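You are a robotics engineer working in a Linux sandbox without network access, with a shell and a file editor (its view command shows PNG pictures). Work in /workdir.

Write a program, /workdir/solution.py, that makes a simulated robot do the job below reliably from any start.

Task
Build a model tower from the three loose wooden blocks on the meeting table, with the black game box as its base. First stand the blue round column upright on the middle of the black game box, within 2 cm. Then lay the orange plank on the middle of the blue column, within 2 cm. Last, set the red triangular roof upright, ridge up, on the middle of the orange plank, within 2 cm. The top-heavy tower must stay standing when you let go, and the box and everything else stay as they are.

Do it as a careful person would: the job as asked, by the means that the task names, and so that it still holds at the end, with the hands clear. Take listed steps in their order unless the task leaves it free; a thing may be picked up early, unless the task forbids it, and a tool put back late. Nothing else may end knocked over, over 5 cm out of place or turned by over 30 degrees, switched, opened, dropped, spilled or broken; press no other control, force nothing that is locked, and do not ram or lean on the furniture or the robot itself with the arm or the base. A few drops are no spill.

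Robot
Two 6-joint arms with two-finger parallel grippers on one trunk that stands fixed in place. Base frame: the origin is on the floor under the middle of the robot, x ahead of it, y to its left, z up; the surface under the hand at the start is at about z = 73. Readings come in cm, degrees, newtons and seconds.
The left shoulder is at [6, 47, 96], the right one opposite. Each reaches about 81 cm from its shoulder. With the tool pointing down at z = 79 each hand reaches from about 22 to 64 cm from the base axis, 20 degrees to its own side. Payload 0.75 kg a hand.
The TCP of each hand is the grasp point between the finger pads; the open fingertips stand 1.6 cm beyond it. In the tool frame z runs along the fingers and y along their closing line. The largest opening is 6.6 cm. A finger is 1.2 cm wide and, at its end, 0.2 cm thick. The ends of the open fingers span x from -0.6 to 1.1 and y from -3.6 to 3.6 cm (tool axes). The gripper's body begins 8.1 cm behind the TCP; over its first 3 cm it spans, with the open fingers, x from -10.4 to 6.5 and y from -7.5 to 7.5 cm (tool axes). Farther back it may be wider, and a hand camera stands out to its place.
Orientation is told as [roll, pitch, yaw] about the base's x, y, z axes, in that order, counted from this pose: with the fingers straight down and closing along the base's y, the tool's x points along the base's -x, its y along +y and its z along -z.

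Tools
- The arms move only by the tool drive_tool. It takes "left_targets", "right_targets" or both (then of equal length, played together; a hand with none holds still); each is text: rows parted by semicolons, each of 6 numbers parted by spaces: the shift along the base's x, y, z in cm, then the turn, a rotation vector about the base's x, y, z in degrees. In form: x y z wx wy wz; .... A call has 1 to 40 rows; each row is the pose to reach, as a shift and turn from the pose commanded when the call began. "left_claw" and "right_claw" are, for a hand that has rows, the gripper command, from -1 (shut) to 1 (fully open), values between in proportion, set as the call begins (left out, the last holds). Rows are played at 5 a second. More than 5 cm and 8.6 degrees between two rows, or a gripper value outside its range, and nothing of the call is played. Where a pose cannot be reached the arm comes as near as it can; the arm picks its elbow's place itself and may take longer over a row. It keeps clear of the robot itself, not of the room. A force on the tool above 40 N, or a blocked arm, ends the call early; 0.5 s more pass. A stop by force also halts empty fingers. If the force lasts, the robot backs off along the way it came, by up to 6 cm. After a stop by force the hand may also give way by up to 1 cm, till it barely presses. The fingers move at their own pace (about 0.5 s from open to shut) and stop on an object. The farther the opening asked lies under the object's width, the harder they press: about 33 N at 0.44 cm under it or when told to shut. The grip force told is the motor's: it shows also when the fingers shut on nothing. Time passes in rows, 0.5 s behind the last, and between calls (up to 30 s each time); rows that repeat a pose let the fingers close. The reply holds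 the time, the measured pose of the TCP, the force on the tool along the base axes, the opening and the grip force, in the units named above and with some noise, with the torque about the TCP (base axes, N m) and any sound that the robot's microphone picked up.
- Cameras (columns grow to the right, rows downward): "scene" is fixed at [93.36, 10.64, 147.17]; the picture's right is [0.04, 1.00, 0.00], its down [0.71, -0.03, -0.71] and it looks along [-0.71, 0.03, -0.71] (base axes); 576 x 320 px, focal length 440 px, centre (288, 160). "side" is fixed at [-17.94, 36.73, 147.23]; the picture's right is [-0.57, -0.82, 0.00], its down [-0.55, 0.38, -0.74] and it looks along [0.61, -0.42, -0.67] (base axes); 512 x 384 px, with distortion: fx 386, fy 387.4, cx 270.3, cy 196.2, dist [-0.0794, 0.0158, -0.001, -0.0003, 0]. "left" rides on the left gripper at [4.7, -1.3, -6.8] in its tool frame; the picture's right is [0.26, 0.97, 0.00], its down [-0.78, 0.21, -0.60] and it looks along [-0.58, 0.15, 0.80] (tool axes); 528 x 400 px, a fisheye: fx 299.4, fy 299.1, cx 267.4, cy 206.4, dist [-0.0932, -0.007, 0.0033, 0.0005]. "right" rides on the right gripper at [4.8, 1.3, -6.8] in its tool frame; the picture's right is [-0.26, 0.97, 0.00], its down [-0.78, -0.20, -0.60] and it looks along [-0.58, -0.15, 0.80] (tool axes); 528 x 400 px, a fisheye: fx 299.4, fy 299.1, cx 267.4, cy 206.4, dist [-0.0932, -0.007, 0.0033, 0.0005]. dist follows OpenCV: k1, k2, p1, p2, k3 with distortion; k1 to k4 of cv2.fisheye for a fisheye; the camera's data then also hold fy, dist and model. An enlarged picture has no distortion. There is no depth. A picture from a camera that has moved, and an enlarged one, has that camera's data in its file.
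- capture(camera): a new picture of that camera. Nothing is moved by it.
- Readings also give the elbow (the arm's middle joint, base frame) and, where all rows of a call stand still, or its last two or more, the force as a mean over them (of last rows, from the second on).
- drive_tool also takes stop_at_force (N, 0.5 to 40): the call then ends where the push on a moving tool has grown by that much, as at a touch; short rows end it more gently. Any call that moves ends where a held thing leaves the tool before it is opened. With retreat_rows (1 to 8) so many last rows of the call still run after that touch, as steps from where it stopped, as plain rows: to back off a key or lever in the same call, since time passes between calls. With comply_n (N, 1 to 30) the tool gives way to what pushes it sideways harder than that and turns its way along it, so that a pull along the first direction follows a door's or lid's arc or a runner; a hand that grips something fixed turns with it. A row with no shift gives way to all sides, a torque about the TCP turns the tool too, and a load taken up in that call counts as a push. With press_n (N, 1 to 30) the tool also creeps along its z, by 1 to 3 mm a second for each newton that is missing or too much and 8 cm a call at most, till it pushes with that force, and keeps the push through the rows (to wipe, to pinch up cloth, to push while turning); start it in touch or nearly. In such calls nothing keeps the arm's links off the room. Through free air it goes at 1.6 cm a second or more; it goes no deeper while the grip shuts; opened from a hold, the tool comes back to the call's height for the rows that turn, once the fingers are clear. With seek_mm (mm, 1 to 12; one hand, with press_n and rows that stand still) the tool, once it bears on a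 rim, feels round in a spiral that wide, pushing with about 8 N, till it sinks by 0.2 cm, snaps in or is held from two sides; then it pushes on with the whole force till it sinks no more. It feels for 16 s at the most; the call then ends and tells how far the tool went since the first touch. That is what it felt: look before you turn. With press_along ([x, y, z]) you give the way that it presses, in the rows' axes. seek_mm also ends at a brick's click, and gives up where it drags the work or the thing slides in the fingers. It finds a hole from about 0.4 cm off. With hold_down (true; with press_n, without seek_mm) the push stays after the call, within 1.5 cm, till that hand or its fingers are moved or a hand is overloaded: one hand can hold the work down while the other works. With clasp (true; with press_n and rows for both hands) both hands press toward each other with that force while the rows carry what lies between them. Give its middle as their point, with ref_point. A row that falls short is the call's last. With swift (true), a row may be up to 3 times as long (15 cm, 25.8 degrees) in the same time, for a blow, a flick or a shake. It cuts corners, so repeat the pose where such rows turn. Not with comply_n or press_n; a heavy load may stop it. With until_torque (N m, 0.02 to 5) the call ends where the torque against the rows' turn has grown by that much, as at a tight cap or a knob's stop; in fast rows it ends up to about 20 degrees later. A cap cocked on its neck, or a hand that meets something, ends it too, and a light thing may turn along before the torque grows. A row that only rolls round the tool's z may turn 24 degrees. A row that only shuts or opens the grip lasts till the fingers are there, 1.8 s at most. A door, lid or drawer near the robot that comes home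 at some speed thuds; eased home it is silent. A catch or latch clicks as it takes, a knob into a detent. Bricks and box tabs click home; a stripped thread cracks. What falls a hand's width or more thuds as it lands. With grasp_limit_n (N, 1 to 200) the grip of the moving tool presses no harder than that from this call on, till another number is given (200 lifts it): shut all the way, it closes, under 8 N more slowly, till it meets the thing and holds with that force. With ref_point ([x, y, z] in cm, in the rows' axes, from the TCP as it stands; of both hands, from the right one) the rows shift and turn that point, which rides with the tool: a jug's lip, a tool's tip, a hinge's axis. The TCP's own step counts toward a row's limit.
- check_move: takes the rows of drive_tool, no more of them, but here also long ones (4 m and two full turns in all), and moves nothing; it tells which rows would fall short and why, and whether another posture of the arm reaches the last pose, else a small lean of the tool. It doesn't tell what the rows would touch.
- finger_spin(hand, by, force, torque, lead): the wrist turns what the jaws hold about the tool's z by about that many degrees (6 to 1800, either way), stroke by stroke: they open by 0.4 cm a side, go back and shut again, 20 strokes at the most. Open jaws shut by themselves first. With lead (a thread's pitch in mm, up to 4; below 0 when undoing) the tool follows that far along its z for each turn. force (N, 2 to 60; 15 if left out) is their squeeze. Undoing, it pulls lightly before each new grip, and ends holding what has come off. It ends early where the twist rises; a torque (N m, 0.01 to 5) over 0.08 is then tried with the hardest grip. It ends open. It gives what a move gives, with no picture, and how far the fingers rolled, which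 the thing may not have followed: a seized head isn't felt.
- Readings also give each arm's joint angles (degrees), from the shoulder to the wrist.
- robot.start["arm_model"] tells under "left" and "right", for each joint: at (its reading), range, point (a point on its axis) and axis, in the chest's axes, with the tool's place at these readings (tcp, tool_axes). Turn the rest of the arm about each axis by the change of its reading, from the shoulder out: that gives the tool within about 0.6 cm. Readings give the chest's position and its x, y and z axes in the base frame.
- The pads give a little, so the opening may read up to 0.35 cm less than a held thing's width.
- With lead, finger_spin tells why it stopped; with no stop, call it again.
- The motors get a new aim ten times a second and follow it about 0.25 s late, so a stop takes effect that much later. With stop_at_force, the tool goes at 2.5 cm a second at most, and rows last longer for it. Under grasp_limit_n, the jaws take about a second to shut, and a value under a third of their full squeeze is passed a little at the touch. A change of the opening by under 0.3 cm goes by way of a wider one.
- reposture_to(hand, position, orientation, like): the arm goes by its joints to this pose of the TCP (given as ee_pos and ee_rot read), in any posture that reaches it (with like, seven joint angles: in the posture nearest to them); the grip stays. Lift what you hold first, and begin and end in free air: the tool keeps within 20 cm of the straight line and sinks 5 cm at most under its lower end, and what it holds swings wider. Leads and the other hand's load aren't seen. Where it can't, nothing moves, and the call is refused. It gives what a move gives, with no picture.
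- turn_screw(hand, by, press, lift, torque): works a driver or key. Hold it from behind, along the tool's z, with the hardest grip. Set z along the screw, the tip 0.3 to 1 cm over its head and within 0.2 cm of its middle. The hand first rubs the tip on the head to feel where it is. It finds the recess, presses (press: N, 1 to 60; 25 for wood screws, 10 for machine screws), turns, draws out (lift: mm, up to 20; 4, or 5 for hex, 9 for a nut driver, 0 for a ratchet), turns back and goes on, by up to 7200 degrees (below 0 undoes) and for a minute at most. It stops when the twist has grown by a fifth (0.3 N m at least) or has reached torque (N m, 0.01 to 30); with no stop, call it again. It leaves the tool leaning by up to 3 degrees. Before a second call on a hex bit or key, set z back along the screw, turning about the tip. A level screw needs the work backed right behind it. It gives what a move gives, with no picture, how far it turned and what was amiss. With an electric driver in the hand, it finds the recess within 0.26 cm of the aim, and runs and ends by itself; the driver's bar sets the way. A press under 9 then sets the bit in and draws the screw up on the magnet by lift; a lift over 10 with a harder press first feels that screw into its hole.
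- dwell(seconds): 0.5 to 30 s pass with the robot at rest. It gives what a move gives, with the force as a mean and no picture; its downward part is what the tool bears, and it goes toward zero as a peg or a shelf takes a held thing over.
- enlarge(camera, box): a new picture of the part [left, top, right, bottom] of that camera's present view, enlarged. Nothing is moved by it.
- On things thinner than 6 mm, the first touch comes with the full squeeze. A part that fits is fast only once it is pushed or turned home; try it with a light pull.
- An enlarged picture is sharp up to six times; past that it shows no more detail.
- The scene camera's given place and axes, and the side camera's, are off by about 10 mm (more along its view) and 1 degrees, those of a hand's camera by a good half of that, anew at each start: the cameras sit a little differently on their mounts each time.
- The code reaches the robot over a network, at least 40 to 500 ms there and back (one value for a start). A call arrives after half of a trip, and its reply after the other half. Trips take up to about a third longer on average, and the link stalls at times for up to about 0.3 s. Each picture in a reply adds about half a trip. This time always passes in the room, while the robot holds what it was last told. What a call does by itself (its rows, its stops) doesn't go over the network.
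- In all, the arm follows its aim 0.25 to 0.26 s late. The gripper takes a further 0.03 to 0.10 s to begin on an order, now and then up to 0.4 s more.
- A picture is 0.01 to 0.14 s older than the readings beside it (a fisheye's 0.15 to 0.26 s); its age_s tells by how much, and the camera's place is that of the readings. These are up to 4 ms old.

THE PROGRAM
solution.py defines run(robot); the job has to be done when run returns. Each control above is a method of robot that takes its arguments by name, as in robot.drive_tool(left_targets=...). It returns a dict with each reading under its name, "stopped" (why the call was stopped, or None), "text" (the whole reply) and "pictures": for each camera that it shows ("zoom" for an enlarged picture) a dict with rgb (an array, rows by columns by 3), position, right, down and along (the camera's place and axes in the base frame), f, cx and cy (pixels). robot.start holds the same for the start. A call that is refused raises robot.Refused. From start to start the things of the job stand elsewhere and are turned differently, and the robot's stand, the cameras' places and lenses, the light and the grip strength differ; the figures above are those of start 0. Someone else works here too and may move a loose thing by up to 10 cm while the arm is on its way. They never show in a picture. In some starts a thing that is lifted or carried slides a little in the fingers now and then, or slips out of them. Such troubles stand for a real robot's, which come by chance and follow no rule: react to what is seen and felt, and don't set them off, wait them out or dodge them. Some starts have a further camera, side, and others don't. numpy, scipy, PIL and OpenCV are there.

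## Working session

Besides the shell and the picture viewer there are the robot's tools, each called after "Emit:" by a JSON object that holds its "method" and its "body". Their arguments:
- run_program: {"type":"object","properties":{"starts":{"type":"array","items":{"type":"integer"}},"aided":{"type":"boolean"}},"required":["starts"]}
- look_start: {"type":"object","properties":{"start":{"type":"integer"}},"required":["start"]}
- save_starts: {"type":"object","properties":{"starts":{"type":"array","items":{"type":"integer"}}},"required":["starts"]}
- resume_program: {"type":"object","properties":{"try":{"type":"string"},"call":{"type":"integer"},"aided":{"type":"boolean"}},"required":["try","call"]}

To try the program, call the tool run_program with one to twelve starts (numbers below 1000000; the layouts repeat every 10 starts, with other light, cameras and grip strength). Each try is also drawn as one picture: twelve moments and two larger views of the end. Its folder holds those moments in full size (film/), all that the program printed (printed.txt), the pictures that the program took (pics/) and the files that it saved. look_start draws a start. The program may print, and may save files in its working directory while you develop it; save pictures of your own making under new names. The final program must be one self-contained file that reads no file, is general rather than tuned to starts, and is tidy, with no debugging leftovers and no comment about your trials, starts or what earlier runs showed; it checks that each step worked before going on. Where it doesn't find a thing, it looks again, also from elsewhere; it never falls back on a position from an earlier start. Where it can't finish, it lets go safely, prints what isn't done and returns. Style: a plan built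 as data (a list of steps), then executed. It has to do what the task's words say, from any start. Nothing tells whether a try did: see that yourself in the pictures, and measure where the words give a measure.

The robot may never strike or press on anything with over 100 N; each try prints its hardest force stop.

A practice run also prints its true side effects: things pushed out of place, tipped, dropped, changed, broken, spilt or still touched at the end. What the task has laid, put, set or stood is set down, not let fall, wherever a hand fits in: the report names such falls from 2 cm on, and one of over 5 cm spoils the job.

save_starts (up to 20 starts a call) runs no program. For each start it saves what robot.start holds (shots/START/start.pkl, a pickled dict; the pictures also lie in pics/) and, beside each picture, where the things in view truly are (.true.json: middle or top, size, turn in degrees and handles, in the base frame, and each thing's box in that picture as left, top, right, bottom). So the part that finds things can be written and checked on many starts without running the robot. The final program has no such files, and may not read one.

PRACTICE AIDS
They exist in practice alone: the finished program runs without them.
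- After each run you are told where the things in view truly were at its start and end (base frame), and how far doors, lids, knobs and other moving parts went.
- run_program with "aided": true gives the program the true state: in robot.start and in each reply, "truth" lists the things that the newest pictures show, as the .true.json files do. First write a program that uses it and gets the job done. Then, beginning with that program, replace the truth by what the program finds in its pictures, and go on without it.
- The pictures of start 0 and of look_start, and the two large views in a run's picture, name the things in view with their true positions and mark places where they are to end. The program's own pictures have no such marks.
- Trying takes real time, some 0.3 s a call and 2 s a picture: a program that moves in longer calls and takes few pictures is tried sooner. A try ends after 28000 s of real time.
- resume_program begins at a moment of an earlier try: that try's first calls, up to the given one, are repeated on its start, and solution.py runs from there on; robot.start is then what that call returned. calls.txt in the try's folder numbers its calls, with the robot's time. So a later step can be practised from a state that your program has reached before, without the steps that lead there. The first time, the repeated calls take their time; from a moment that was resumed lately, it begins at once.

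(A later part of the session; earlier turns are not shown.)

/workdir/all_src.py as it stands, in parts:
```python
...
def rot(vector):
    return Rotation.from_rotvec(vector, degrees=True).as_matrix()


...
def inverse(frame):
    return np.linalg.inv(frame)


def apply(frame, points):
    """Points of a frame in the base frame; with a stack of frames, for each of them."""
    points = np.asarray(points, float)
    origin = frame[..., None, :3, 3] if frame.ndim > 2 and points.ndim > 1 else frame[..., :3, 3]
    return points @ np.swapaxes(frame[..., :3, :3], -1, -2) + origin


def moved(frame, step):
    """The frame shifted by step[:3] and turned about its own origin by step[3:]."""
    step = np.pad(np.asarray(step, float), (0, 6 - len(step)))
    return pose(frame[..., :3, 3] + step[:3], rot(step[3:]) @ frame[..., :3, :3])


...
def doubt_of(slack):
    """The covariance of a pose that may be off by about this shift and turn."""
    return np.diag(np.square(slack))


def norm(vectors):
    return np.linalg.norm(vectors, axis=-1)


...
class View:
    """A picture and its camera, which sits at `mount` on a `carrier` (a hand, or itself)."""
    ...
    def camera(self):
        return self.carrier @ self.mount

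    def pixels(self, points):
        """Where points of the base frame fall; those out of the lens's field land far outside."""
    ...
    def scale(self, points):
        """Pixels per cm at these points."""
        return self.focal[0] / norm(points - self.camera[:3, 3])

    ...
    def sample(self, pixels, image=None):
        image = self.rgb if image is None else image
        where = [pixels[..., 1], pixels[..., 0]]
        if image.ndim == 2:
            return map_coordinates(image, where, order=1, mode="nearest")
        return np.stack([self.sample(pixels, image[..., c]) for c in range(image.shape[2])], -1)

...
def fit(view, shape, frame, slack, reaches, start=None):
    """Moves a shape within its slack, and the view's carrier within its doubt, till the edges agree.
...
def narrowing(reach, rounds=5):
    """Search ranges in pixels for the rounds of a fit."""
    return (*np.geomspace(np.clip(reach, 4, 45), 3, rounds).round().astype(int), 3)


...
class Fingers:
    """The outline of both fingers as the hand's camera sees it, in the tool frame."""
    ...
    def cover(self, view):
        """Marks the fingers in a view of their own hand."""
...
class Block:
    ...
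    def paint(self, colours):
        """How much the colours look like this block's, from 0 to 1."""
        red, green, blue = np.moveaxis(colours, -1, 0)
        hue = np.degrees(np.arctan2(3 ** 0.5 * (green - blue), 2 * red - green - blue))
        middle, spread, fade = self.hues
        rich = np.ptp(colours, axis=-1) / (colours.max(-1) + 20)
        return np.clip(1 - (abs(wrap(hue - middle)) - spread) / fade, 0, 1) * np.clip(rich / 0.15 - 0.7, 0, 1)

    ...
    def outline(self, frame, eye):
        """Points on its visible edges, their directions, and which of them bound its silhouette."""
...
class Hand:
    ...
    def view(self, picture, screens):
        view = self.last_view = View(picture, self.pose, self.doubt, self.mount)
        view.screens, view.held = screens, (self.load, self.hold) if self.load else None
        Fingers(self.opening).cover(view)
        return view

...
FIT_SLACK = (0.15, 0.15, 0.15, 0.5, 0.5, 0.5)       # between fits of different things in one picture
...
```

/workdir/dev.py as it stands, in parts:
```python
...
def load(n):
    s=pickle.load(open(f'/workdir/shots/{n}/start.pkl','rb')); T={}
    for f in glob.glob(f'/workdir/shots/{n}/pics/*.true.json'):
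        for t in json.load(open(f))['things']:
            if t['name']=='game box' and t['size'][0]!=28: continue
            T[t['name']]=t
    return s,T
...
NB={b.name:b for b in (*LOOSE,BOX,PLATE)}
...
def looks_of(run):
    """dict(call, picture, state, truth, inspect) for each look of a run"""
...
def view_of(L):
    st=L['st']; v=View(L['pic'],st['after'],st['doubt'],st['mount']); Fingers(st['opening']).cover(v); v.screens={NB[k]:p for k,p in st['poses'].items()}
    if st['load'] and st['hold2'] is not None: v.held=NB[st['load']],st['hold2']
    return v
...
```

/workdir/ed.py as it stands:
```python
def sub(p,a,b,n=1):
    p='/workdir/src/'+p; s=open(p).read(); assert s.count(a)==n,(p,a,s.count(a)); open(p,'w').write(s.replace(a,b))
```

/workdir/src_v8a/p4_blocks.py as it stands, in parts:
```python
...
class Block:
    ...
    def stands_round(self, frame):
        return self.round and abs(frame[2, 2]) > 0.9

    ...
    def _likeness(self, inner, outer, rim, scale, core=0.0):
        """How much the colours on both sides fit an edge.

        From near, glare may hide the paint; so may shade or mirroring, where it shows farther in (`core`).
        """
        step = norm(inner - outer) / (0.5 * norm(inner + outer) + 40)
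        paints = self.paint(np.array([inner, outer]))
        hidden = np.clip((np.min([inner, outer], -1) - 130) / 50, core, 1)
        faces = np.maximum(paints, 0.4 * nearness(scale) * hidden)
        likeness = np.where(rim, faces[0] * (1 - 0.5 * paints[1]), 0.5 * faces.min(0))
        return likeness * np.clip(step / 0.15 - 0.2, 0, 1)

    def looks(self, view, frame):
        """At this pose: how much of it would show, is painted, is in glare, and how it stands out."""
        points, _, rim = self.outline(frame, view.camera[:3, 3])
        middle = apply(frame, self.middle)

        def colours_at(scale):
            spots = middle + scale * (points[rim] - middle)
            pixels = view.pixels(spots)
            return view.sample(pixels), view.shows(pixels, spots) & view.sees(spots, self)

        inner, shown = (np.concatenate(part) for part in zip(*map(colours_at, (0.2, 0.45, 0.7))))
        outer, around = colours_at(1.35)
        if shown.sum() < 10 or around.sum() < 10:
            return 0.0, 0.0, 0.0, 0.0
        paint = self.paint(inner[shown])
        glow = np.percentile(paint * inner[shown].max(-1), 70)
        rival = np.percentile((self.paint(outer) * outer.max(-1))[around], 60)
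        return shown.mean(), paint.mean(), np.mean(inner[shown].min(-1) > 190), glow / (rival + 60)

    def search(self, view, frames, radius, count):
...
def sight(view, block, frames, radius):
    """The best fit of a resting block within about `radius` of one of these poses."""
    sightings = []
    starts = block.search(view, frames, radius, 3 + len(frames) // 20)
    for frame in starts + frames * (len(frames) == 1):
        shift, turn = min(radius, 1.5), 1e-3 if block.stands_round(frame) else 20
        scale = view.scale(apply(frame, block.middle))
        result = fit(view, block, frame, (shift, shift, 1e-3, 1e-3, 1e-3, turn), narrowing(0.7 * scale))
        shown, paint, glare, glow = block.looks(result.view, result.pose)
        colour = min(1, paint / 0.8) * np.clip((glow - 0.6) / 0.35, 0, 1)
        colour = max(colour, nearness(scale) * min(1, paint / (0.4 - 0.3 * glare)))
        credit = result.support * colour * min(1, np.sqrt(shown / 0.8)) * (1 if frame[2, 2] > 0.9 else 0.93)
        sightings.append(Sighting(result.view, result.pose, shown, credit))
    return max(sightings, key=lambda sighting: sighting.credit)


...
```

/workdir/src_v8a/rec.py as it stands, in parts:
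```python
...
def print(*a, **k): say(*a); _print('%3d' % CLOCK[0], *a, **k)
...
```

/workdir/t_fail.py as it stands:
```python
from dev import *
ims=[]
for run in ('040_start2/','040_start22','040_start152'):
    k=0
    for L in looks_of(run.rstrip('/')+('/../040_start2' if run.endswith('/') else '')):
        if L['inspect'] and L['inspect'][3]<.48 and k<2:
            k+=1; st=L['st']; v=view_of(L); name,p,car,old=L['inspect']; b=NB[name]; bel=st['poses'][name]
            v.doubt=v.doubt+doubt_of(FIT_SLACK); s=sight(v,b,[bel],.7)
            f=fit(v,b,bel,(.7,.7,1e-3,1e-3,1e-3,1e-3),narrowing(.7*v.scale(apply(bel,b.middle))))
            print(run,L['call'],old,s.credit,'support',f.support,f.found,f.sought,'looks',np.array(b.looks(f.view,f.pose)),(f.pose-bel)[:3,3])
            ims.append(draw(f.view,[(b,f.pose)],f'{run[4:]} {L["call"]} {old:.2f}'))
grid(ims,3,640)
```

```bash
cd /workdir; head -50 runs/040_start2/dbg.txt | cut -c1-220; echo; head -30 runs/040_start152/dbg.txt | cut -c1-220; echo; head -40 runs/040_start142/dbg.txt | cut -c1-220; python t_fail.py
```

```text
  0 survey {'me box': ([49.6, -11.7, 77.0], 133, 0), 'd roof': ([29.0, -15.8, 73.0], 46, 0), ' plank': ([54.7, 13.6, 73.0], 47, 0), 'column': ([52.3, 4.3, 73.0], 0, 0)} cpu 25
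  0 LEG carry blue column left cost 7.7 along 0 skew 0 [52.3  4.3 75.7] yaw -100 lean 45 d 56.7 q [-51.  58.  96.  16.] 
  0   route r worst 0.0 top 105
  1   route l worst 0.7 top 100
  4    look l lid 72/281 78/280 286/308. roll 0.3 off [0.5 0.4 0.7] [-4.3 -1.4  2.3] sd 0.46 
  4      inspect blue column True credit 0.68 shown 1.00 pinch [ 1.17  7.25 10.24] 
 13      eased, miss [-0.01 -0.04  0.11  0.11 -0.29  0.  ]
 15    look l lid 209/231 209/231 211/233. roll -0.0 off [0.5 0.3 0.8] [-4.4 -1.2  2. ] sd 0.42 
 15      inspect blue column False credit 0.45 shown 1.00 pinch [0.12 0.05 5.65] 
 16 Trouble: the blue column is not where it was seen.
 16   route l worst 0.6 top 101
 23 survey {'me box': ([49.6, -11.7, 77.0], 133, 0), 'd roof': ([29.0, -15.8, 73.0], 46, 0), ' plank': ([54.7, 13.6, 73.0], 47, 0), 'column': ([52.3, 4.3, 73.0], 0, 0)} cpu 36
 23 LEG carry blue column left cost 7.5 along 0 skew 0 [52.3  4.3 75.7] yaw -100 lean 45 d 56.7 q [-51.  58.  96.  16.] 
 23   route l worst 0.6 top 103
 26    look l lid 262/282 262/282 269/279. roll 0.5 off [0.8 0.  0.7] [-4.2 -0.9  1.5] sd 0.50 
 26      inspect blue column True credit 0.69 shown 1.00 pinch [1.11 7.19 9.29] 
 35      eased, miss [-0.02  0.03  0.02  0.21 -0.33  0.08]
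 37    look l lid 212/233 212/233 218/233. roll 0.2 off [0.7 0.2 0.8] [-4.2 -0.8  1.5] sd 0.42 
 37      inspect blue column True credit 0.47 shown 1.00 pinch [0.21 0.11 5.86] 
 43      eased, miss [ 0.25  0.01  0.38 -0.09 -0.72  0.07]
 47    look l lid 26/86 25/86 39/85...................... roll 0.5 off [0.7 0.3 0.9] [-4.1 -0.6  1.4] sd 0.50 
 47      inspect blue column False credit 0.03 shown 1.00 pinch [0.61 0.17 2.32] 
 48 Trouble: the blue column is not where it was seen.
 48   route l worst 0.9 top 101
 55 survey {'me box': ([49.6, -11.7, 77.0], 133, 0), 'd roof': ([29.0, -15.8, 73.0], 46, 0), ' plank': ([54.7, 13.6, 73.0], 47, 0), 'column': ([52.5, 4.1, 73.0], 0, 0)} cpu 56
 55 LEG carry blue column left cost 8.0 along 0 skew 0 [52.5  4.1 75.7] yaw -100 lean 45 d 56.9 q [-51.  58.  96.  15.] 
 55   route l worst 0.7 top 103
 58    look l lid 267/284 267/284 272/286. roll 0.7 off [0.8 0.1 0.7] [-4.3 -0.8  1.5] sd 0.48 
 58      inspect blue column True credit 0.64 shown 1.00 pinch [0.92 7.31 9.43] 
 67      eased, miss [ 0.09  0.01  0.05  0.24 -0.49  0.23]
 69    look l lid 210/234 210/234 217/234. roll 0.4 off [0.8 0.2 0.8] [-4.2 -0.8  1.5] sd 0.41 
 69      inspect blue column True credit 0.50 shown 1.00 pinch [0.07 0.06 5.86] 
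 73      eased, miss [ 0.07  0.06 -0.02  0.21 -0.34  0.27]
 77    look l lid 36/84 35/84 48/105...................... roll 0.6 off [0.8 0.3 0.9] [-4.1 -0.7  1.4] sd 0.47 
 77      inspect blue column False credit 0.03 shown 1.00 pinch [ 0.88 -0.07  2.67] 
 78 Trouble: the blue column is not where it was seen.
 78   route l worst 0.5 top 101
 85 survey {'me box': ([49.6, -11.7, 77.0], 133, 0), 'd roof': ([29.0, -15.8, 73.0], 46, 0), ' plank': ([54.7, 13.6, 73.0], 47, 0), 'column': ([52.5, 4.1, 73.0], 0, 0)} cpu 67
 85 LEG carry blue column left cost 8.2 along 0 skew 0 [52.5  4.1 75.3] yaw -100 lean 37 d 57.6 q [-41.  59.  87.  14.] RELAY [36.  6.]
 85   route l worst 0.6 top 103
 88    look l lid 276/295 276/295 282/295. roll 0.6 off [0.6 0.1 0.7] [-4.4 -0.5  1. ] sd 0.43 
 88      inspect blue column True credit 0.63 shown 1.00 pinch [0.54 6.75 9.61] 
 98      eased, miss [ 0.06  0.18  0.07  0.15 -0.1   0.18]
100    look l lid 235/243 235/243 237/245. roll 0.2 off [0.5 0.3 0.8] [-4.3 -0.6  1. ] sd 0.36 
100      inspect blue column True credit 0.61 shown 1.00 pinch [ 0.08 -0.14  5.35] 
105      eased, miss [ 0.23 -0.    0.48 -0.02 -0.67  0.14]
107    look l lid 69/125 69/125 78/191. roll 0.5 off [0.5 0.3 0.8] [-4.1 -0.5  1. ] sd 0.45 
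107      inspect blue column False credit 0.04 shown 1.00 pinch [ 0.53 -0.06  1.75] 
108 Trouble: the blue column is not where it was seen.
108   route l worst 0.7 top 101

  0 survey {'me box': ([49.4, -11.7, 77.0], 132, 0), ' plank': ([55.0, 13.7, 73.0], 45, 0), 'column': ([52.2, 4.6, 73.0], 0, 0)} cpu 26
  0 LEG carry blue column left cost 6.7 along 0 skew 0 [52.2  4.6 75.7] yaw -100 lean 45 d 56.4 q [-52.  58.  97.  16.] 
  0   route r worst 0.0 top 101
  1   route l worst 0.6 top 100
  4    look l lid 274/305 274/305 283/306. roll 0.6 off [0.5 0.3 0.6] [-3.9 -1.3  2.1] sd 0.47 
  4      inspect blue column True credit 0.69 shown 1.00 pinch [1.48 7.44 9.99] 
 13      eased, miss [-0.07  0.05  0.03  0.22  0.03 -0.06]
 15    look l lid 204/228 204/228 210/231. roll 0.1 off [0.4 0.4 0.8] [-4.  -1.2  1.9] sd 0.36 
 15      inspect blue column True credit 0.69 shown 1.00 pinch [0.11 0.14 5.87] 
 22      eased, miss [ 0.2  -0.01  0.45 -0.25 -0.21  0.13]
 26    look l lid 25/82 25/82 31/83...................... roll 0.3 off [0.5 0.5 0.9] [-3.7 -1.1  1.7] sd 0.48 
 26      inspect blue column False credit 0.01 shown 1.00 pinch [-0.11  0.07  2.26] 
 27 Trouble: the blue column is not where it was seen.
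 27   route l worst 0.6 top 101
 34 survey {'me box': ([49.4, -11.7, 77.0], 132, 0), 'd roof': ([28.4, -15.7, 73.0], 45, 0), ' plank': ([55.0, 13.7, 73.0], 45, 0), 'column': ([52.3, 4.3, 73.0], 0, 0)} cpu 46
 34 LEG carry blue column left cost 7.3 along 0 skew 0 [52.3  4.3 75.7] yaw -100 lean 45 d 56.6 q [-52.  58.  96.  16.] 
 34   route l worst 0.5 top 103
 37    look l lid 244/271 244/271 245/268. roll 0.7 off [0.8 0.2 0.7] [-3.7 -1.   1.5] sd 0.51 
 37      inspect blue column True credit 0.70 shown 1.00 pinch [1.06 7.38 9.1 ] 
 47      eased, miss [-0.03  0.05  0.51 -0.05 -0.02  0.09]
 49    look l lid 186/220 186/220 195/221. roll 0.7 off [0.7 0.3 0.8] [-3.6 -0.8  1.4] sd 0.45 
 49      inspect blue column True credit 0.61 shown 1.00 pinch [0.07 0.09 5.29] 
 55      eased, miss [ 0.13 -0.01  0.21 -0.05 -0.49 -0.12]
 59    look l lid 21/84 21/84 33/85...................... roll 0.9 off [0.7 0.4 0.9] [-3.5 -0.6  1.3] sd 0.50 
 59      inspect blue column False credit 0.01 shown 1.00 pinch [0.67 0.14 2.47] 
 60 Trouble: the blue column is not where it was seen.
 60   route l worst 0.8 top 101
 67 survey {'me box': ([49.4, -11.7, 77.0], 132, 0), 'd roof': ([28.4, -15.7, 73.0], 45, 0), ' plank': ([55.0, 13.7, 73.0], 45, 0), 'column': ([52.5, 4.2, 73.0], 0, 0)} cpu 57
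 67 LEG carry blue column left cost 7.6 along 0 skew 0 [52.5  4.2 75.7] yaw -100 lean 45 d 56.9 q [-51.  59.  96.  15.] 
 67   route l worst 0.6 top 104

  0 survey {'me box': ([50.3, -11.9, 77.0], 133, 0), 'd roof': ([29.5, -15.9, 73.0], 46, 0), ' plank': ([55.5, 13.5, 73.0], 46, 0), 'column': ([53.0, 4.4, 73.0], 0, 0)} cpu 24
  0 LEG carry blue column left cost 8.1 along 0 skew 0 [53.   4.4 75.7] yaw -100 lean 37 d 57.9 q [-40.  61.  86.  14.] RELAY [30. -3.]
  0   route r worst 0.0 top 101
  1   route l worst 0.8 top 105
  4    look l lid 296/309 296/309 299/311. roll 0.2 off [0.8 0.  0.5] [-4.8 -0.6  1.2] sd 0.43 
  4      inspect blue column True credit 0.78 shown 1.00 pinch [ 1.68  7.23 10.34] 
 14      eased, miss [-0.05  0.08  0.04 -0.03  0.25  0.03]
 16    look l lid 256/260 256/260 260/264. roll -0.1 off [0.9 0.2 0.7] [-4.5 -0.4  0.9] sd 0.35 
 16      inspect blue column False credit 0.00 shown 1.00 pinch [2.32 2.04 5.69] 
 17 Trouble: the blue column is not where it was seen.
 17   route l worst 1.3 top 101
 24 survey {'me box': ([50.3, -11.9, 77.0], 133, 0), 'd roof': ([29.5, -15.9, 73.0], 46, 0), ' plank': ([55.5, 13.5, 73.0], 46, 0), 'column': ([61.0, 2.1, 73.0], 0, 0)} cpu 35
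 24 LEG carry blue column left cost 8.0 along 0 skew 0 [61.   2.1 75.7] yaw -50 lean 45 d 56.9 q [-26.  23.  34.  15.] RELAY [30.  6.]
 24   route l worst 0.7 top 103
 27    look l lid 53/76 53/77 68/72. roll -1.0 off [1.3 0.4 0. ] [-1.7 -0.8 -0.5] sd 0.49 
 27      inspect blue column True credit 0.48 shown 1.00 pinch [-3.06  6.48  9.3 ] 
 36      eased, miss [ 0.06  0.07  0.05 -0.09 -0.08  0.1 ]
 38    look l lid 27/37 27/37 29/35. roll -1.4 off [1.3 0.5 0.3] [-1.8 -0.7 -0.6] sd 0.47 
 38      inspect blue column True credit 0.89 shown 1.00 pinch [-0.34  0.19  5.99] 
 42      eased, miss [ 0.08 -0.02  0.06  0.2  -0.3  -0.21]
 44    look l lid  roll -0.9 off [1.2 0.7 0.5] [-1.6 -0.8 -0.4] sd 0.49 
 44      inspect blue column True credit 0.82 shown 1.00 pinch [0.02 0.1  2.8 ] 
 45    shut 3.42
 47    look l lid  roll -0.7 off [1.2 0.7 0.6] [-1.7 -1.  -0.3] sd 0.48 load [0.64, 0.64] max 0.68 of 76 w 3.42 mid [0.49 0.   1.26] 
 47   place [30.   6.  75.7] yaw -140 lean 45 d 47.6 q [-51.  65. 129.  32.]
 47   route l worst 1.0 top 83
 51    look l lid  roll 3.0 off [ 0.8 -0.   0.7] [-3.7  1.5  2. ] sd 0.66 load [0.87, 0.88] max 0.88 of 2 w 3.42 mid [0.5  0.   1.27] 
 59      eased, miss [ 0.03  0.03  0.19 -0.   -0.36  0.05]
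 61    look l lid  roll 3.0 off [ 0.8 -0.   0.7] [-3.7  1.5  2. ] sd 0.67 load [0.86, 0.88] max 0.88 of 2 w 3.42 mid [0.49 0.03 1.29] 
 63      eased, miss [-0.02 -0.01  0.01 -0.15 -0.16  0.08]
 65    look l lid  roll 3.0 off [ 0.8 -0.   0.7] [-3.7  1.5  2. ] sd 0.67 load [0.83, 0.82] max 0.84 of 76 w 3.42 mid [0.49 0.02 1.29] 
 68    touch_down True gap 0.54 moved [-0.06 -0.   -0.53 -0.17  0.25 -0.18]
 72    look l lid 52/55 52/55 52/55. roll 2.4 off [ 1.2 -0.3  0.8] [-3.5  0.8  2.6] sd 0.49 
 72      inspect blue column True credit 0.97 shown 1.00 pinch [6.21 2.07 7.78] 
 72   PUT [inf, inf, inf]
 72 LEG carry blue column right cost 0.0 along 0 skew 0 [30.5  5.8 75.6] yaw 90 lean 15 d 53.6 q [  9.  49. -32.  28.] 
 72   route l worst 0.3 top 101
 73   route r worst 0.0 top 103
 76    look r lid 67/70 67/70 70/70. roll 2.1 off [ 0.3  0.4 -0. ] [ 1.1 -1.7 -0.5] sd 0.34 
 76      inspect blue column True credit 0.92 shown 1.00 pinch [-1.79 -2.75 12.35] 
040_start2/ 23 0.032784467390774015 0.03278446739077413 support 0.4852825801719074 34.84013513498336 71.79350044388886 looks [1.   0.03 0.   0.  ] [-0.02 -0.02  0.  ]
040_start2/ 56 0.10848368572863798 0.049369016628255796 support 0.5271785842214478 34.960068664787244 66.31541893230974 looks [1.   0.04 0.   0.  ] [-0.02 -0.07  0.  ]
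040_start22 23 0.032784467390774015 0.03278446739077413 support 0.4852825801719074 34.84013513498336 71.79350044388886 looks [1.   0.03 0.   0.  ] [-0.02 -0.02  0.  ]
040_start22 56 0.10848368572863798 0.049369016628255796 support 0.5271785842214478 34.960068664787244 66.31541893230974 looks [1.   0.04 0.   0.  ] [-0.02 -0.07  0.  ]
040_start152 26 0.006391610796798468 0.006213953556517495 support 0.38078081344032794 23.256955463098734 61.077015023351024 looks [1.   0.01 0.   0.  ] [-0.02 -0.01  0.  ]
040_start152 59 0.011460731087920471 0.0022596552663502645 support 0.33228045896499886 20.321282300514312 61.15701887439272 looks [1. 0. 0. 0.] [-0.03  0.02  0.  ]
```

View /workdir/view/a.png

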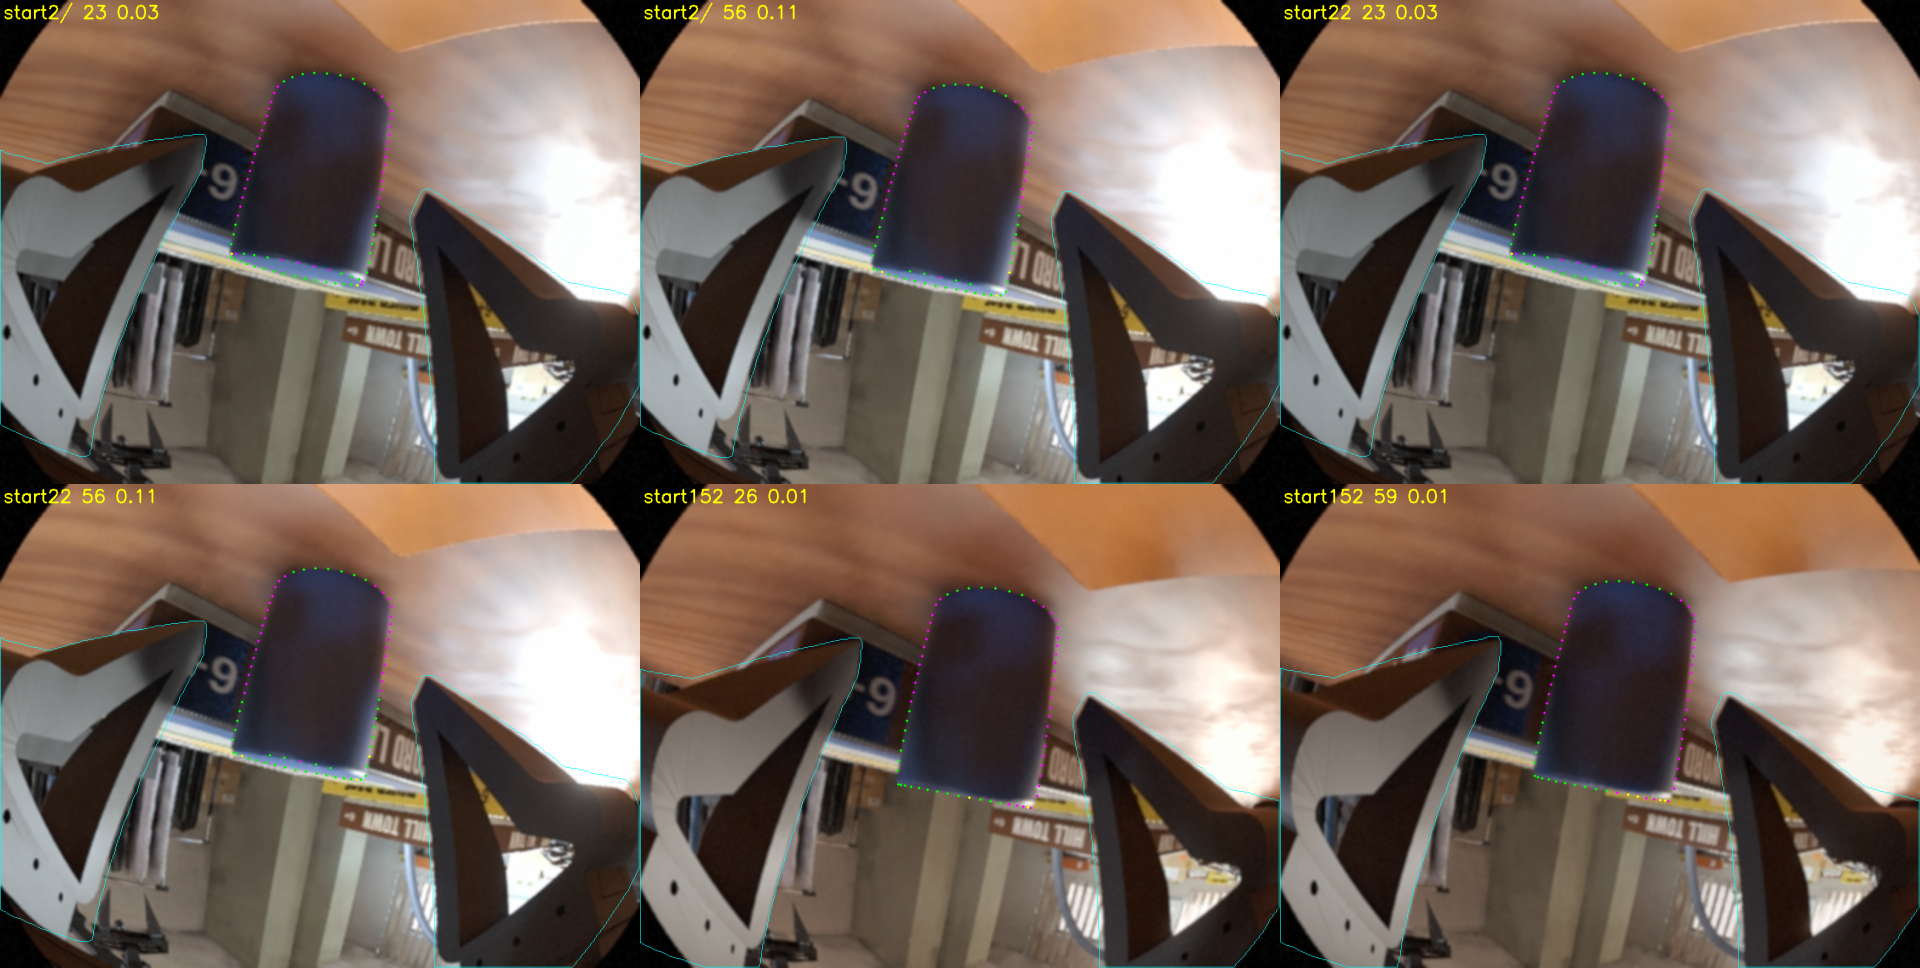

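```bash
cd /workdir; cat > t_dark.py <<'E'
from dev import *
for run in ('040_start2/../040_start2','040_start22','040_start152','040_start142'):
    lg=pickle.load(open('/workdir/runs/'+run.split('/')[-1]+'/log.pkl','rb'))
    import dev; dev.log_of=lambda r,lg=lg: lg
    k=0
    for L in dev.looks_of(run):
        if L['inspect'] and k<7:
            k+=1; st=L['st']; v=view_of(L); name,p,car,old=L['inspect']; b=NB[name]; bel=st['poses'][name]
            v.doubt=v.doubt+doubt_of(FIT_SLACK)
            f=fit(v,b,bel,(.7,.7,1e-3,1e-3,1e-3,1e-3),narrowing(.7*v.scale(apply(bel,b.middle))))
            pts,_,rim=b.outline(f.pose,f.view.camera[:3,3]); mid=apply(f.pose,b.middle)
            out=[]
            for s in (.2,.45,.7,.9):
                c=f.view.sample(f.view.pixels(mid+s*(pts[rim]-mid))); out.append(f'{np.median(c,0).round()} max90 {np.percentile(c.max(-1),90):.0f} p {b.paint(c).mean():.2f}')
            print(run[-8:],L['call'],name[:4],'%.2f'%old,'sup %.2f'%f.support,'scale %.0f'%f.view.scale(mid),'img',np.median(v.rgb[~v.dark_rim].mean(-1)).round(),' | '.join(out))
E
python t_dark.py; ls runs/*/log.pkl | wc -l; ls runs/*/log.pkl | cut -d/ -f2 | cut -c1-3 | uniq -c; nproc
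```

```text
0_start2 4 blue 0.68 sup 0.68 scale 15 img 66.0 [35. 33. 61.] max90 65 p 0.38 | [34. 32. 62.] max90 72 p 0.51 | [43. 38. 65.] max90 165 p 0.63 | [62. 68. 88.] max90 173 p 0.55
0_start2 15 blue 0.45 sup 0.59 scale 27 img 60.0 [37. 31. 50.] max90 61 p 0.13 | [32. 29. 45.] max90 63 p 0.24 | [38. 32. 51.] max90 158 p 0.55 | [55. 51. 70.] max90 173 p 0.49
0_start2 26 blue 0.69 sup 0.69 scale 16 img 65.0 [35. 33. 59.] max90 67 p 0.39 | [34. 31. 61.] max90 74 p 0.52 | [39. 34. 64.] max90 165 p 0.62 | [57. 68. 89.] max90 166 p 0.58
0_start2 37 blue 0.47 sup 0.52 scale 27 img 59.0 [36. 33. 56.] max90 64 p 0.20 | [32. 29. 48.] max90 64 p 0.30 | [38. 31. 54.] max90 154 p 0.58 | [55. 49. 68.] max90 168 p 0.51
0_start2 47 blue 0.03 sup 0.40 scale 32 img 54.0 [25. 17. 18.] max90 29 p 0.00 | [24. 16. 19.] max90 30 p 0.00 | [22. 17. 21.] max90 32 p 0.02 | [23. 22. 32.] max90 65 p 0.29
0_start2 58 blue 0.64 sup 0.64 scale 16 img 68.0 [38. 35. 63.] max90 71 p 0.36 | [36. 33. 62.] max90 77 p 0.52 | [42. 37. 68.] max90 170 p 0.61 | [61. 65. 83.] max90 175 p 0.57
0_start2 69 blue 0.50 sup 0.55 scale 27 img 55.0 [36. 31. 54.] max90 60 p 0.20 | [31. 28. 47.] max90 63 p 0.32 | [35. 29. 50.] max90 147 p 0.57 | [51. 44. 62.] max90 159 p 0.51
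_start22 4 blue 0.85 sup 0.85 scale 15 img 84.0 [36. 42. 77.] max90 85 p 0.95 | [34. 40. 77.] max90 91 p 0.88 | [39. 45. 84.] max90 174 p 0.95 | [63. 74. 98.] max90 174 p 0.75
_start22 15 blue 0.83 sup 0.83 scale 26 img 71.0 [33. 36. 65.] max90 79 p 0.84 | [31. 32. 57.] max90 84 p 0.67 | [33. 35. 65.] max90 143 p 0.70 | [46. 48. 76.] max90 152 p 0.73
_start22 23 blue 0.03 sup 0.49 scale 30 img 64.0 [22. 15. 16.] max90 23 p 0.00 | [20. 15. 17.] max90 30 p 0.01 | [19. 14. 18.] max90 32 p 0.07 | [34. 26. 41.] max90 146 p 0.48
_start22 34 blue 0.82 sup 0.82 scale 15 img 85.0 [37. 43. 80.] max90 91 p 0.99 | [35. 44. 84.] max90 98 p 0.87 | [38. 46. 89.] max90 176 p 0.95 | [62. 68. 91.] max90 174 p 0.76
_start22 45 blue 0.92 sup 0.91 scale 26 img 70.0 [33. 35. 65.] max90 80 p 0.91 | [31. 32. 59.] max90 84 p 0.72 | [32. 34. 65.] max90 142 p 0.74 | [44. 45. 75.] max90 150 p 0.73
_start22 56 blue 0.11 sup 0.53 scale 30 img 76.0 [26. 18. 19.] max90 27 p 0.00 | [24. 18. 21.] max90 29 p 0.00 | [23. 19. 24.] max90 34 p 0.11 | [30. 29. 44.] max90 109 p 0.49
_start22 67 blue 0.82 sup 0.82 scale 16 img 82.0 [35. 41. 77.] max90 86 p 0.94 | [34. 40. 78.] max90 96 p 0.75 | [35. 44. 86.] max90 172 p 0.86 | [58. 64. 93.] max90 174 p 0.76
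start152 4 blue 0.69 sup 0.60 scale 16 img 74.0 [33. 39. 75.] max90 85 p 0.94 | [32. 37. 73.] max90 91 p 0.79 | [32. 42. 84.] max90 136 p 0.67 | [58. 51. 75.] max90 139 p 0.58
start152 15 blue 0.69 sup 0.69 scale 27 img 65.0 [32. 35. 68.] max90 79 p 0.86 | [30. 31. 58.] max90 85 p 0.61 | [30. 34. 63.] max90 110 p 0.65 | [43. 38. 72.] max90 128 p 0.60
start152 26 blue 0.01 sup 0.38 scale 31 img 64.0 [21. 13. 15.] max90 22 p 0.00 | [20. 13. 16.] max90 22 p 0.00 | [18. 13. 16.] max90 24 p 0.02 | [22. 20. 29.] max90 46 p 0.30
start152 37 blue 0.70 sup 0.68 scale 16 img 75.0 [35. 42. 82.] max90 92 p 0.99 | [33. 39. 80.] max90 100 p 0.81 | [33. 45. 90.] max90 139 p 0.67 | [47. 44. 79.] max90 142 p 0.62
start152 49 blue 0.61 sup 0.61 scale 28 img 64.0 [30. 30. 57.] max90 75 p 0.65 | [28. 28. 52.] max90 79 p 0.51 | [28. 28. 52.] max90 107 p 0.57 | [40. 34. 60.] max90 125 p 0.56
start152 59 blue 0.01 sup 0.33 scale 31 img 60.0 [19. 13. 15.] max90 20 p 0.00 | [18. 12. 15.] max90 23 p 0.00 | [16. 11. 14.] max90 24 p 0.01 | [20. 20. 29.] max90 45 p 0.33
start152 70 blue 0.70 sup 0.70 scale 16 img 64.0 [29. 33. 67.] max90 77 p 0.98 | [27. 34. 67.] max90 83 p 0.82 | [26. 37. 75.] max90 120 p 0.67 | [40. 36. 65.] max90 120 p 0.62
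start142 4 blue 0.78 sup 0.78 scale 16 img 67.0 [27. 33. 71.] max90 80 p 1.00 | [26. 37. 83.] max90 151 p 0.98 | [31. 39. 83.] max90 151 p 0.99 | [47. 56. 88.] max90 149 p 0.72
start142 16 blue 0.00 sup 0.00 scale 29 img 58.0 [104.  71.  56.] max90 114 p 0.00 | [102.  68.  53.] max90 121 p 0.00 | [100.  66.  53.] max90 128 p 0.00 | [97. 68. 51.] max90 136 p 0.00
start142 27 blue 0.48 sup 0.48 scale 17 img 71.0 [27. 38. 81.] max90 87 p 1.00 | [27. 39. 85.] max90 179 p 0.99 | [28. 36. 78.] max90 248 p 0.84 | [100.  94. 102.] max90 241 p 0.44
start142 38 blue 0.89 sup 0.89 scale 28 img 68.0 [ 26.  46. 101.] max90 104 p 1.00 | [25. 43. 95.] max90 198 p 0.96 | [25. 38. 85.] max90 231 p 0.85 | [35. 35. 73.] max90 231 p 0.65
start142 44 blue 0.82 sup 0.82 scale 35 img 60.0 [20. 21. 37.] max90 49 p 0.64 | [20. 20. 32.] max90 76 p 0.59 | [20. 20. 28.] max90 79 p 0.59 | [25. 28. 50.] max90 188 p 0.42
start142 72 blue 0.97 sup 0.97 scale 18 img 56.0 [25. 33. 63.] max90 71 p 1.00 | [25. 36. 71.] max90 96 p 1.00 | [33. 53. 99.] max90 139 p 1.00 | [ 43.  61. 112.] max90 142 p 1.00
start142 76 blue 0.92 sup 0.92 scale 16 img 61.0 [ 51.  83. 142.] max90 145 p 1.00 | [ 46.  81. 140.] max90 145 p 1.00 | [ 44.  78. 138.] max90 148 p 0.95 | [ 47.  78. 133.] max90 152 p 0.75
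85
      1 002
      1 003
      1 005
      2 006
      4 007
      4 008
      2 009
     10 010
      2 011
      2 012
     10 013
     10 014
      1 018
      1 019
      1 020
      3 021
      4 022
      1 023
     10 024
      2 029
      4 030
      1 034
      1 035
      1 036
      1 038
      1 039
      4 040
2
```

```bash
cd /workdir; cat t_held.py; echo ------; cat held.sh; echo -----; cat t_load.py; echo ----; cat mk_held.py; ls -la held.pkl
```

```text
from dev import *
import types
S=pickle.load(open('held.pkl','rb')); part=int(sys.argv[1]); rows=[]
_fit=fit; R=[]
def fit(*a,**k):
    r=_fit(*a,**k); R.append(r); return r
import dev; dev.fit=fit; t0=time.time()
for seq in S[part::2]:
    block=NB[seq[0]['load']]; h=types.SimpleNamespace(load=block,hold=seq[0]['hold'])
    for L in seq:
        h.mount,h.opening,h.pose=L['mount'],L['opening'],L['pose']; R.clear(); before=h.hold
        try: Scene._find_load(types.SimpleNamespace(poses={NB[k]:p for k,p in L['poses'].items()}),h,L['pic']); ok=True
        except Trouble: ok=False
        sup=[r.support for r in R if np.allclose(r.pose@pose(-block.middle),h.hold)] or [0]
        c=apply(h.hold,(block.low+block.high)/2)
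        rows.append((L['run'],L['call'],block.name,ok,sup[0],len(R),None if L['ref'] is None else c-L['ref'],c-apply(before,(block.low+block.high)/2),c-apply(L['hold2'],(block.low+block.high)/2)))
pickle.dump(rows,open(f'/tmp/held{part}.pkl','wb')); print('time',time.time()-t0)
------
cd /workdir; export OMP_NUM_THREADS=1; python t_held.py 0 & python t_held.py 1; wait
python - <<"PY" | head -40
import pickle, numpy as np
np.set_printoptions(precision=2,suppress=True)
rows=pickle.load(open('/tmp/held0.pkl','rb'))+pickle.load(open('/tmp/held1.pkl','rb'))
for name in ('blue column','orange plank','red roof'):
    r=[x for x in rows if x[2]==name]; e=np.array([np.linalg.norm(x[6]) for x in r if x[6] is not None]); s=np.array([x[4] for x in r])
    print(name,len(r),'err med %.2f p90 %.2f max %.2f'%(np.median(e),np.percentile(e,90),e.max()),'support min %.2f p10 %.2f med %.2f'%(s.min(),np.percentile(s,10),np.median(s)),'fits/look %.1f'%np.mean([x[5] for x in r]))
for x in sorted(rows,key=lambda x:x[:2]):
    if not x[3] or x[4]<.6 or (x[6] is not None and np.linalg.norm(x[6])>.5): print(x[0],x[1],x[2],x[3],'sup %.2f'%x[4],'err',x[6],'change',x[7])
PY
-----
from dev import *
for run in sys.argv[1:]:
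    print(run); prev=None
    for L in looks_of(run):
        st=L['st']
        if not st['load']: prev=None; continue
        block=NB[st['load']]; view=View(L['pic'],np.eye(4),mount=st['mount']); Fingers(st['opening']).cover(view)
        hold=st['hold'] if prev is None else prev
        def d(r):
            s=step_between(hold@pose(block.middle),r.pose); 
            if block.round: s[3:]-=hold[:3,2]*(s[3:]@hold[:3,2])
            return f'{r.support:.2f} ({r.found:.0f}) {s[:3].round(1)} {s[3:].round()}'
        t=fit(view,Centred(block),hold@pose(block.middle),HOLD_SLACK/8,narrowing(8)); o=[]
        for ahead,out,swing in sorted(product((0,-.9,.9),(0,-.9,.9),(0,-20,20,-40,40)),key=np.count_nonzero):
            start=pose(PINCH+[ahead,0,out],rot([0,swing,0]))@pose(-PINCH)@hold
            o.append(fit(view,Centred(block),start@pose(block.middle),HOLD_SLACK,narrowing(30,6)))
        far=[r for r in o if norm(r.pose[:3,3]-t.pose[:3,3])>.4 or tilt_of(r.pose[:3,:3].T@t.pose[:3,2])>6]
        print(L['call'],block.name[-6:],'tight',d(t),'| wide',d(o[0]),'| far',d(max(far,key=lambda r:r.support)) if far else '')
        prev=(o[0] if o[0].support>t.support+.04 else t).pose@pose(-block.middle)
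----
# collects all looks with a load into one pickle, with the true hold where the lid was aligned
from dev import *
NAMES={'blue column':'toy column','orange plank':'toy plank','red roof':'toy roof'}
out=[]
for d in sorted(glob.glob('/workdir/runs/0*/log.pkl')):
    run=d.split('/')[-2]
    if run[:3] in ('002','003','005','011','012'): continue
    try: Ls=looks_of(run)
    except Exception as e: print(run,e); continue
    seq=None
    for L in Ls:
        st=L['st']
        if not st['load'] or st.get('hold2') is None: seq=None; continue
        T={t['name']:t for t in L['truth'] or [] if t['name']!='game box' or t['size'][0]==28}
        ref=None; block=NB[st['load']]
        if NAMES[st['load']] in T and 'game box' in T and np.trace(st['doubt'][:2,:2])**.5<.33:
            b=T['game box']; w=st['poses'][BOX.name]@inverse(pose([*b['centre'][:2],77],rot([0,0,b['yaw']])))
            ref=apply(inverse(st['after'])@w,T[NAMES[st['load']]]['centre'])
        if seq is None or seq[0]['load']!=st['load']: seq=[]; out.append(seq)
        pic={k:v for k,v in L['pic'].items()}
        seq.append(dict(run=run,call=L['call'],load=st['load'],pic=pic,mount=st['mount'],opening=st['opening'],hold=st['hold'],hold2=st['hold2'],pose=st['after'],ref=ref,poses=st['poses']))
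pickle.dump(out,open('held.pkl','wb')); print(len(out),sum(map(len,out)))
-rw-r--r-- 1 agent agent 413171252 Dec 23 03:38 held.pkl
```

```bash
cd /workdir; cp -r src src_v8b; (bash held.sh > /tmp/held_old.txt 2>&1); cat /tmp/held_old.txt
```

```text
time 57.74444031715393
time 82.42126178741455
blue column 205 err med 0.15 p90 0.23 max 0.38 support min 0.55 p10 0.77 med 0.93 fits/look 17.1
orange plank 245 err med 0.20 p90 0.34 max 0.59 support min 0.73 p10 0.87 med 0.94 fits/look 7.0
red roof 201 err med 0.17 p90 0.29 max 0.39 support min 0.82 p10 0.91 med 0.98 fits/look 2.9
006_start1 128 orange plank True sup 0.94 err [ 0.37  0.07 -0.45] change [ 0.05 -0.   -0.03]
008_start6 78 orange plank True sup 0.75 err [-0.14  0.21  0.44] change [ 0.02 -0.   -0.02]
014_start12 26 blue column True sup 0.55 err [-0.06 -0.07 -0.  ] change [-0.05  0.01 -0.01]
```

```bash
cd /workdir; cat > /tmp/e.py <<'E'
from ed import sub
sub('p4_blocks.py','''        From near, glare may hide the paint; so may shade or mirroring, where it shows farther in (`core`).
        """
        step = norm(inner - outer) / (0.5 * norm(inner + outer) + 40)
        paints = self.paint(np.array([inner, outer]))
        hidden = np.clip((np.min([inner, outer], -1) - 130) / 50, core, 1)
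''','''        From near, glare or deep shade may hide the paint; so may mirroring, if it shows farther in (`core`).
        """
        step = norm(inner - outer) / (0.5 * norm(inner + outer) + 40)
        sides = np.array([inner, outer])
        paints = self.paint(sides)
        hidden = np.clip(np.maximum((sides.min(-1) - 130) / 50, (55 - sides.max(-1)) / 20), core, 1)
''')
sub('p4_blocks.py','''is painted, is in glare, and how it stands out."""''','''is painted, is in glare or shade, and how it stands out."""''')
sub('p4_blocks.py','''        return shown.mean(), paint.mean(), np.mean(inner[shown].min(-1) > 190), glow / (rival + 60)
''','''        hidden = (inner[shown].min(-1) > 190) | (inner[shown].max(-1) < 40)
        return shown.mean(), paint.mean(), hidden.mean(), glow / (rival + 60)
''')
sub('p4_blocks.py','''        shown, paint, glare, glow = block.looks''','''        shown, paint, hidden, glow = block.looks''')
sub('p4_blocks.py','''(0.4 - 0.3 * glare)''','''(0.4 - 0.3 * hidden)''')
E
PYTHONPATH=. python /tmp/e.py; awk 'length>110' src/p*.py; (bash held.sh > /tmp/held_new.txt 2>&1); cat /tmp/held_new.txt; python t_fail.py
cat > t_insp2.py <<'E'
# old against new credits of the close looks, and of looks at places where the block is not
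import glob, pickle, sys, types, numpy as np
import dev; from dev import *
old=types.ModuleType('old'); sys.modules['old']=old; exec(''.join(open(f).read() for f in sorted(glob.glob('/workdir/src_v7/p[0-9]*.py'))),old.__dict__)
part=int(sys.argv[1]); runs=[d for d in sorted(glob.glob('/workdir/runs/0*/log.pkl')) if d.split('/')[-2][:3] in ('014','024','029','030','040')][part::2]
def insp(m,L,shift=None):
    st=L['st']; nb={b.name:b for b in (*m.LOOSE,m.BOX,m.PLATE)}; v=m.View(L['pic'],st['after'],st['doubt']+doubt_of(FIT_SLACK),st['mount']); m.Fingers(st['opening']).cover(v)
    v.screens={nb[k]:p for k,p in st['poses'].items()}
    if st['load'] and st['hold2'] is not None: v.held=nb[st['load']],st['hold2']
    name=L['inspect'][0]; b=nb[name]; bel=st['poses'][name]
    if shift is not None: bel=moved(bel,shift); v.screens[b]=bel
    s=m.sight(v,b,[bel],.7)
    if s.credit<.7: s=max(s,m.sight(v,b,[moved(bel,[0,0,0,0,0,t]) for t in ([0] if b.stands_round(bel) else [0,-12,12,-24,24])],2.8),key=lambda e:e.credit)
    return s.credit,inverse(s.view.carrier)@s.pose,s.pose
rows=[]; rng=np.random.default_rng(part)
for d in runs:
    lg=pickle.load(open(d,'rb')); dev.log_of=lambda r:lg; run=d.split('/')[-2]
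    for L in dev.looks_of(run):
        if not L['inspect']: continue
        a,b=insp(old,L),insp(dev,L); rows.append(('pos',run,L['call'],L['inspect'][0],a[0],b[0],norm((a[1]-b[1])[:3,3])))
        if a[0]>.6:
            sh=rot([0,0,rng.uniform(0,360)])@[rng.uniform(7,10),0,0]; c,e=insp(old,L,sh),insp(dev,L,sh)
            rows.append(('neg',run,L['call'],L['inspect'][0],c[0],e[0],norm((e[2]-a[2])[:3,3])))
pickle.dump(rows,open(f'/tmp/insp{part}.pkl','wb'))
E
export OMP_NUM_THREADS=1; time (python t_insp2.py 0 & python t_insp2.py 1; wait)
```

```text
        """At this pose: how much of it would show, is painted, is in glare or shade, and how it stands out."""
time 48.67720317840576
time 72.15766191482544
blue column 205 err med 0.15 p90 0.23 max 0.38 support min 0.69 p10 0.84 med 0.95 fits/look 11.4
orange plank 245 err med 0.20 p90 0.34 max 0.59 support min 0.73 p10 0.87 med 0.94 fits/look 7.0
red roof 201 err med 0.17 p90 0.29 max 0.39 support min 0.82 p10 0.91 med 0.98 fits/look 2.9
006_start1 128 orange plank True sup 0.94 err [ 0.37  0.07 -0.45] change [ 0.05 -0.   -0.03]
008_start6 78 orange plank True sup 0.75 err [-0.14  0.21  0.44] change [ 0.02 -0.   -0.02]
040_start2/ 23 0.032784467390774015 0.22239473077222724 support 0.8612625042723648 61.837097174082515 71.7981995818167 looks [1.   0.03 0.99 0.  ] [-0.02 -0.03  0.  ]
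040_start2/ 56 0.10848368572863798 0.31598516719906383 support 0.887650483884899 58.862258312822604 66.31242744915265 looks [1.   0.04 0.98 0.  ] [-0.04 -0.07  0.  ]
040_start22 23 0.032784467390774015 0.22239473077222724 support 0.8612625042723648 61.837097174082515 71.7981995818167 looks [1.   0.03 0.99 0.  ] [-0.02 -0.03  0.  ]
040_start22 56 0.10848368572863798 0.31598516719906383 support 0.887650483884899 58.862258312822604 66.31242744915265 looks [1.   0.04 0.98 0.  ] [-0.04 -0.07  0.  ]
040_start152 26 0.006391610796798468 0.07505806965245099 support 0.9393321468420636 57.37010077563524 61.07541508986732 looks [1.   0.01 1.   0.  ] [-0.04 -0.04 -0.  ]
040_start152 59 0.011460731087920471 0.02364209348764654 support 0.9211879944430126 56.337756258060615 61.15771872615936 looks [1. 0. 1. 0.] [-0.04  0.    0.  ]
real	1m32.239s
user	2m42.595s
sys	0m0.788s
```

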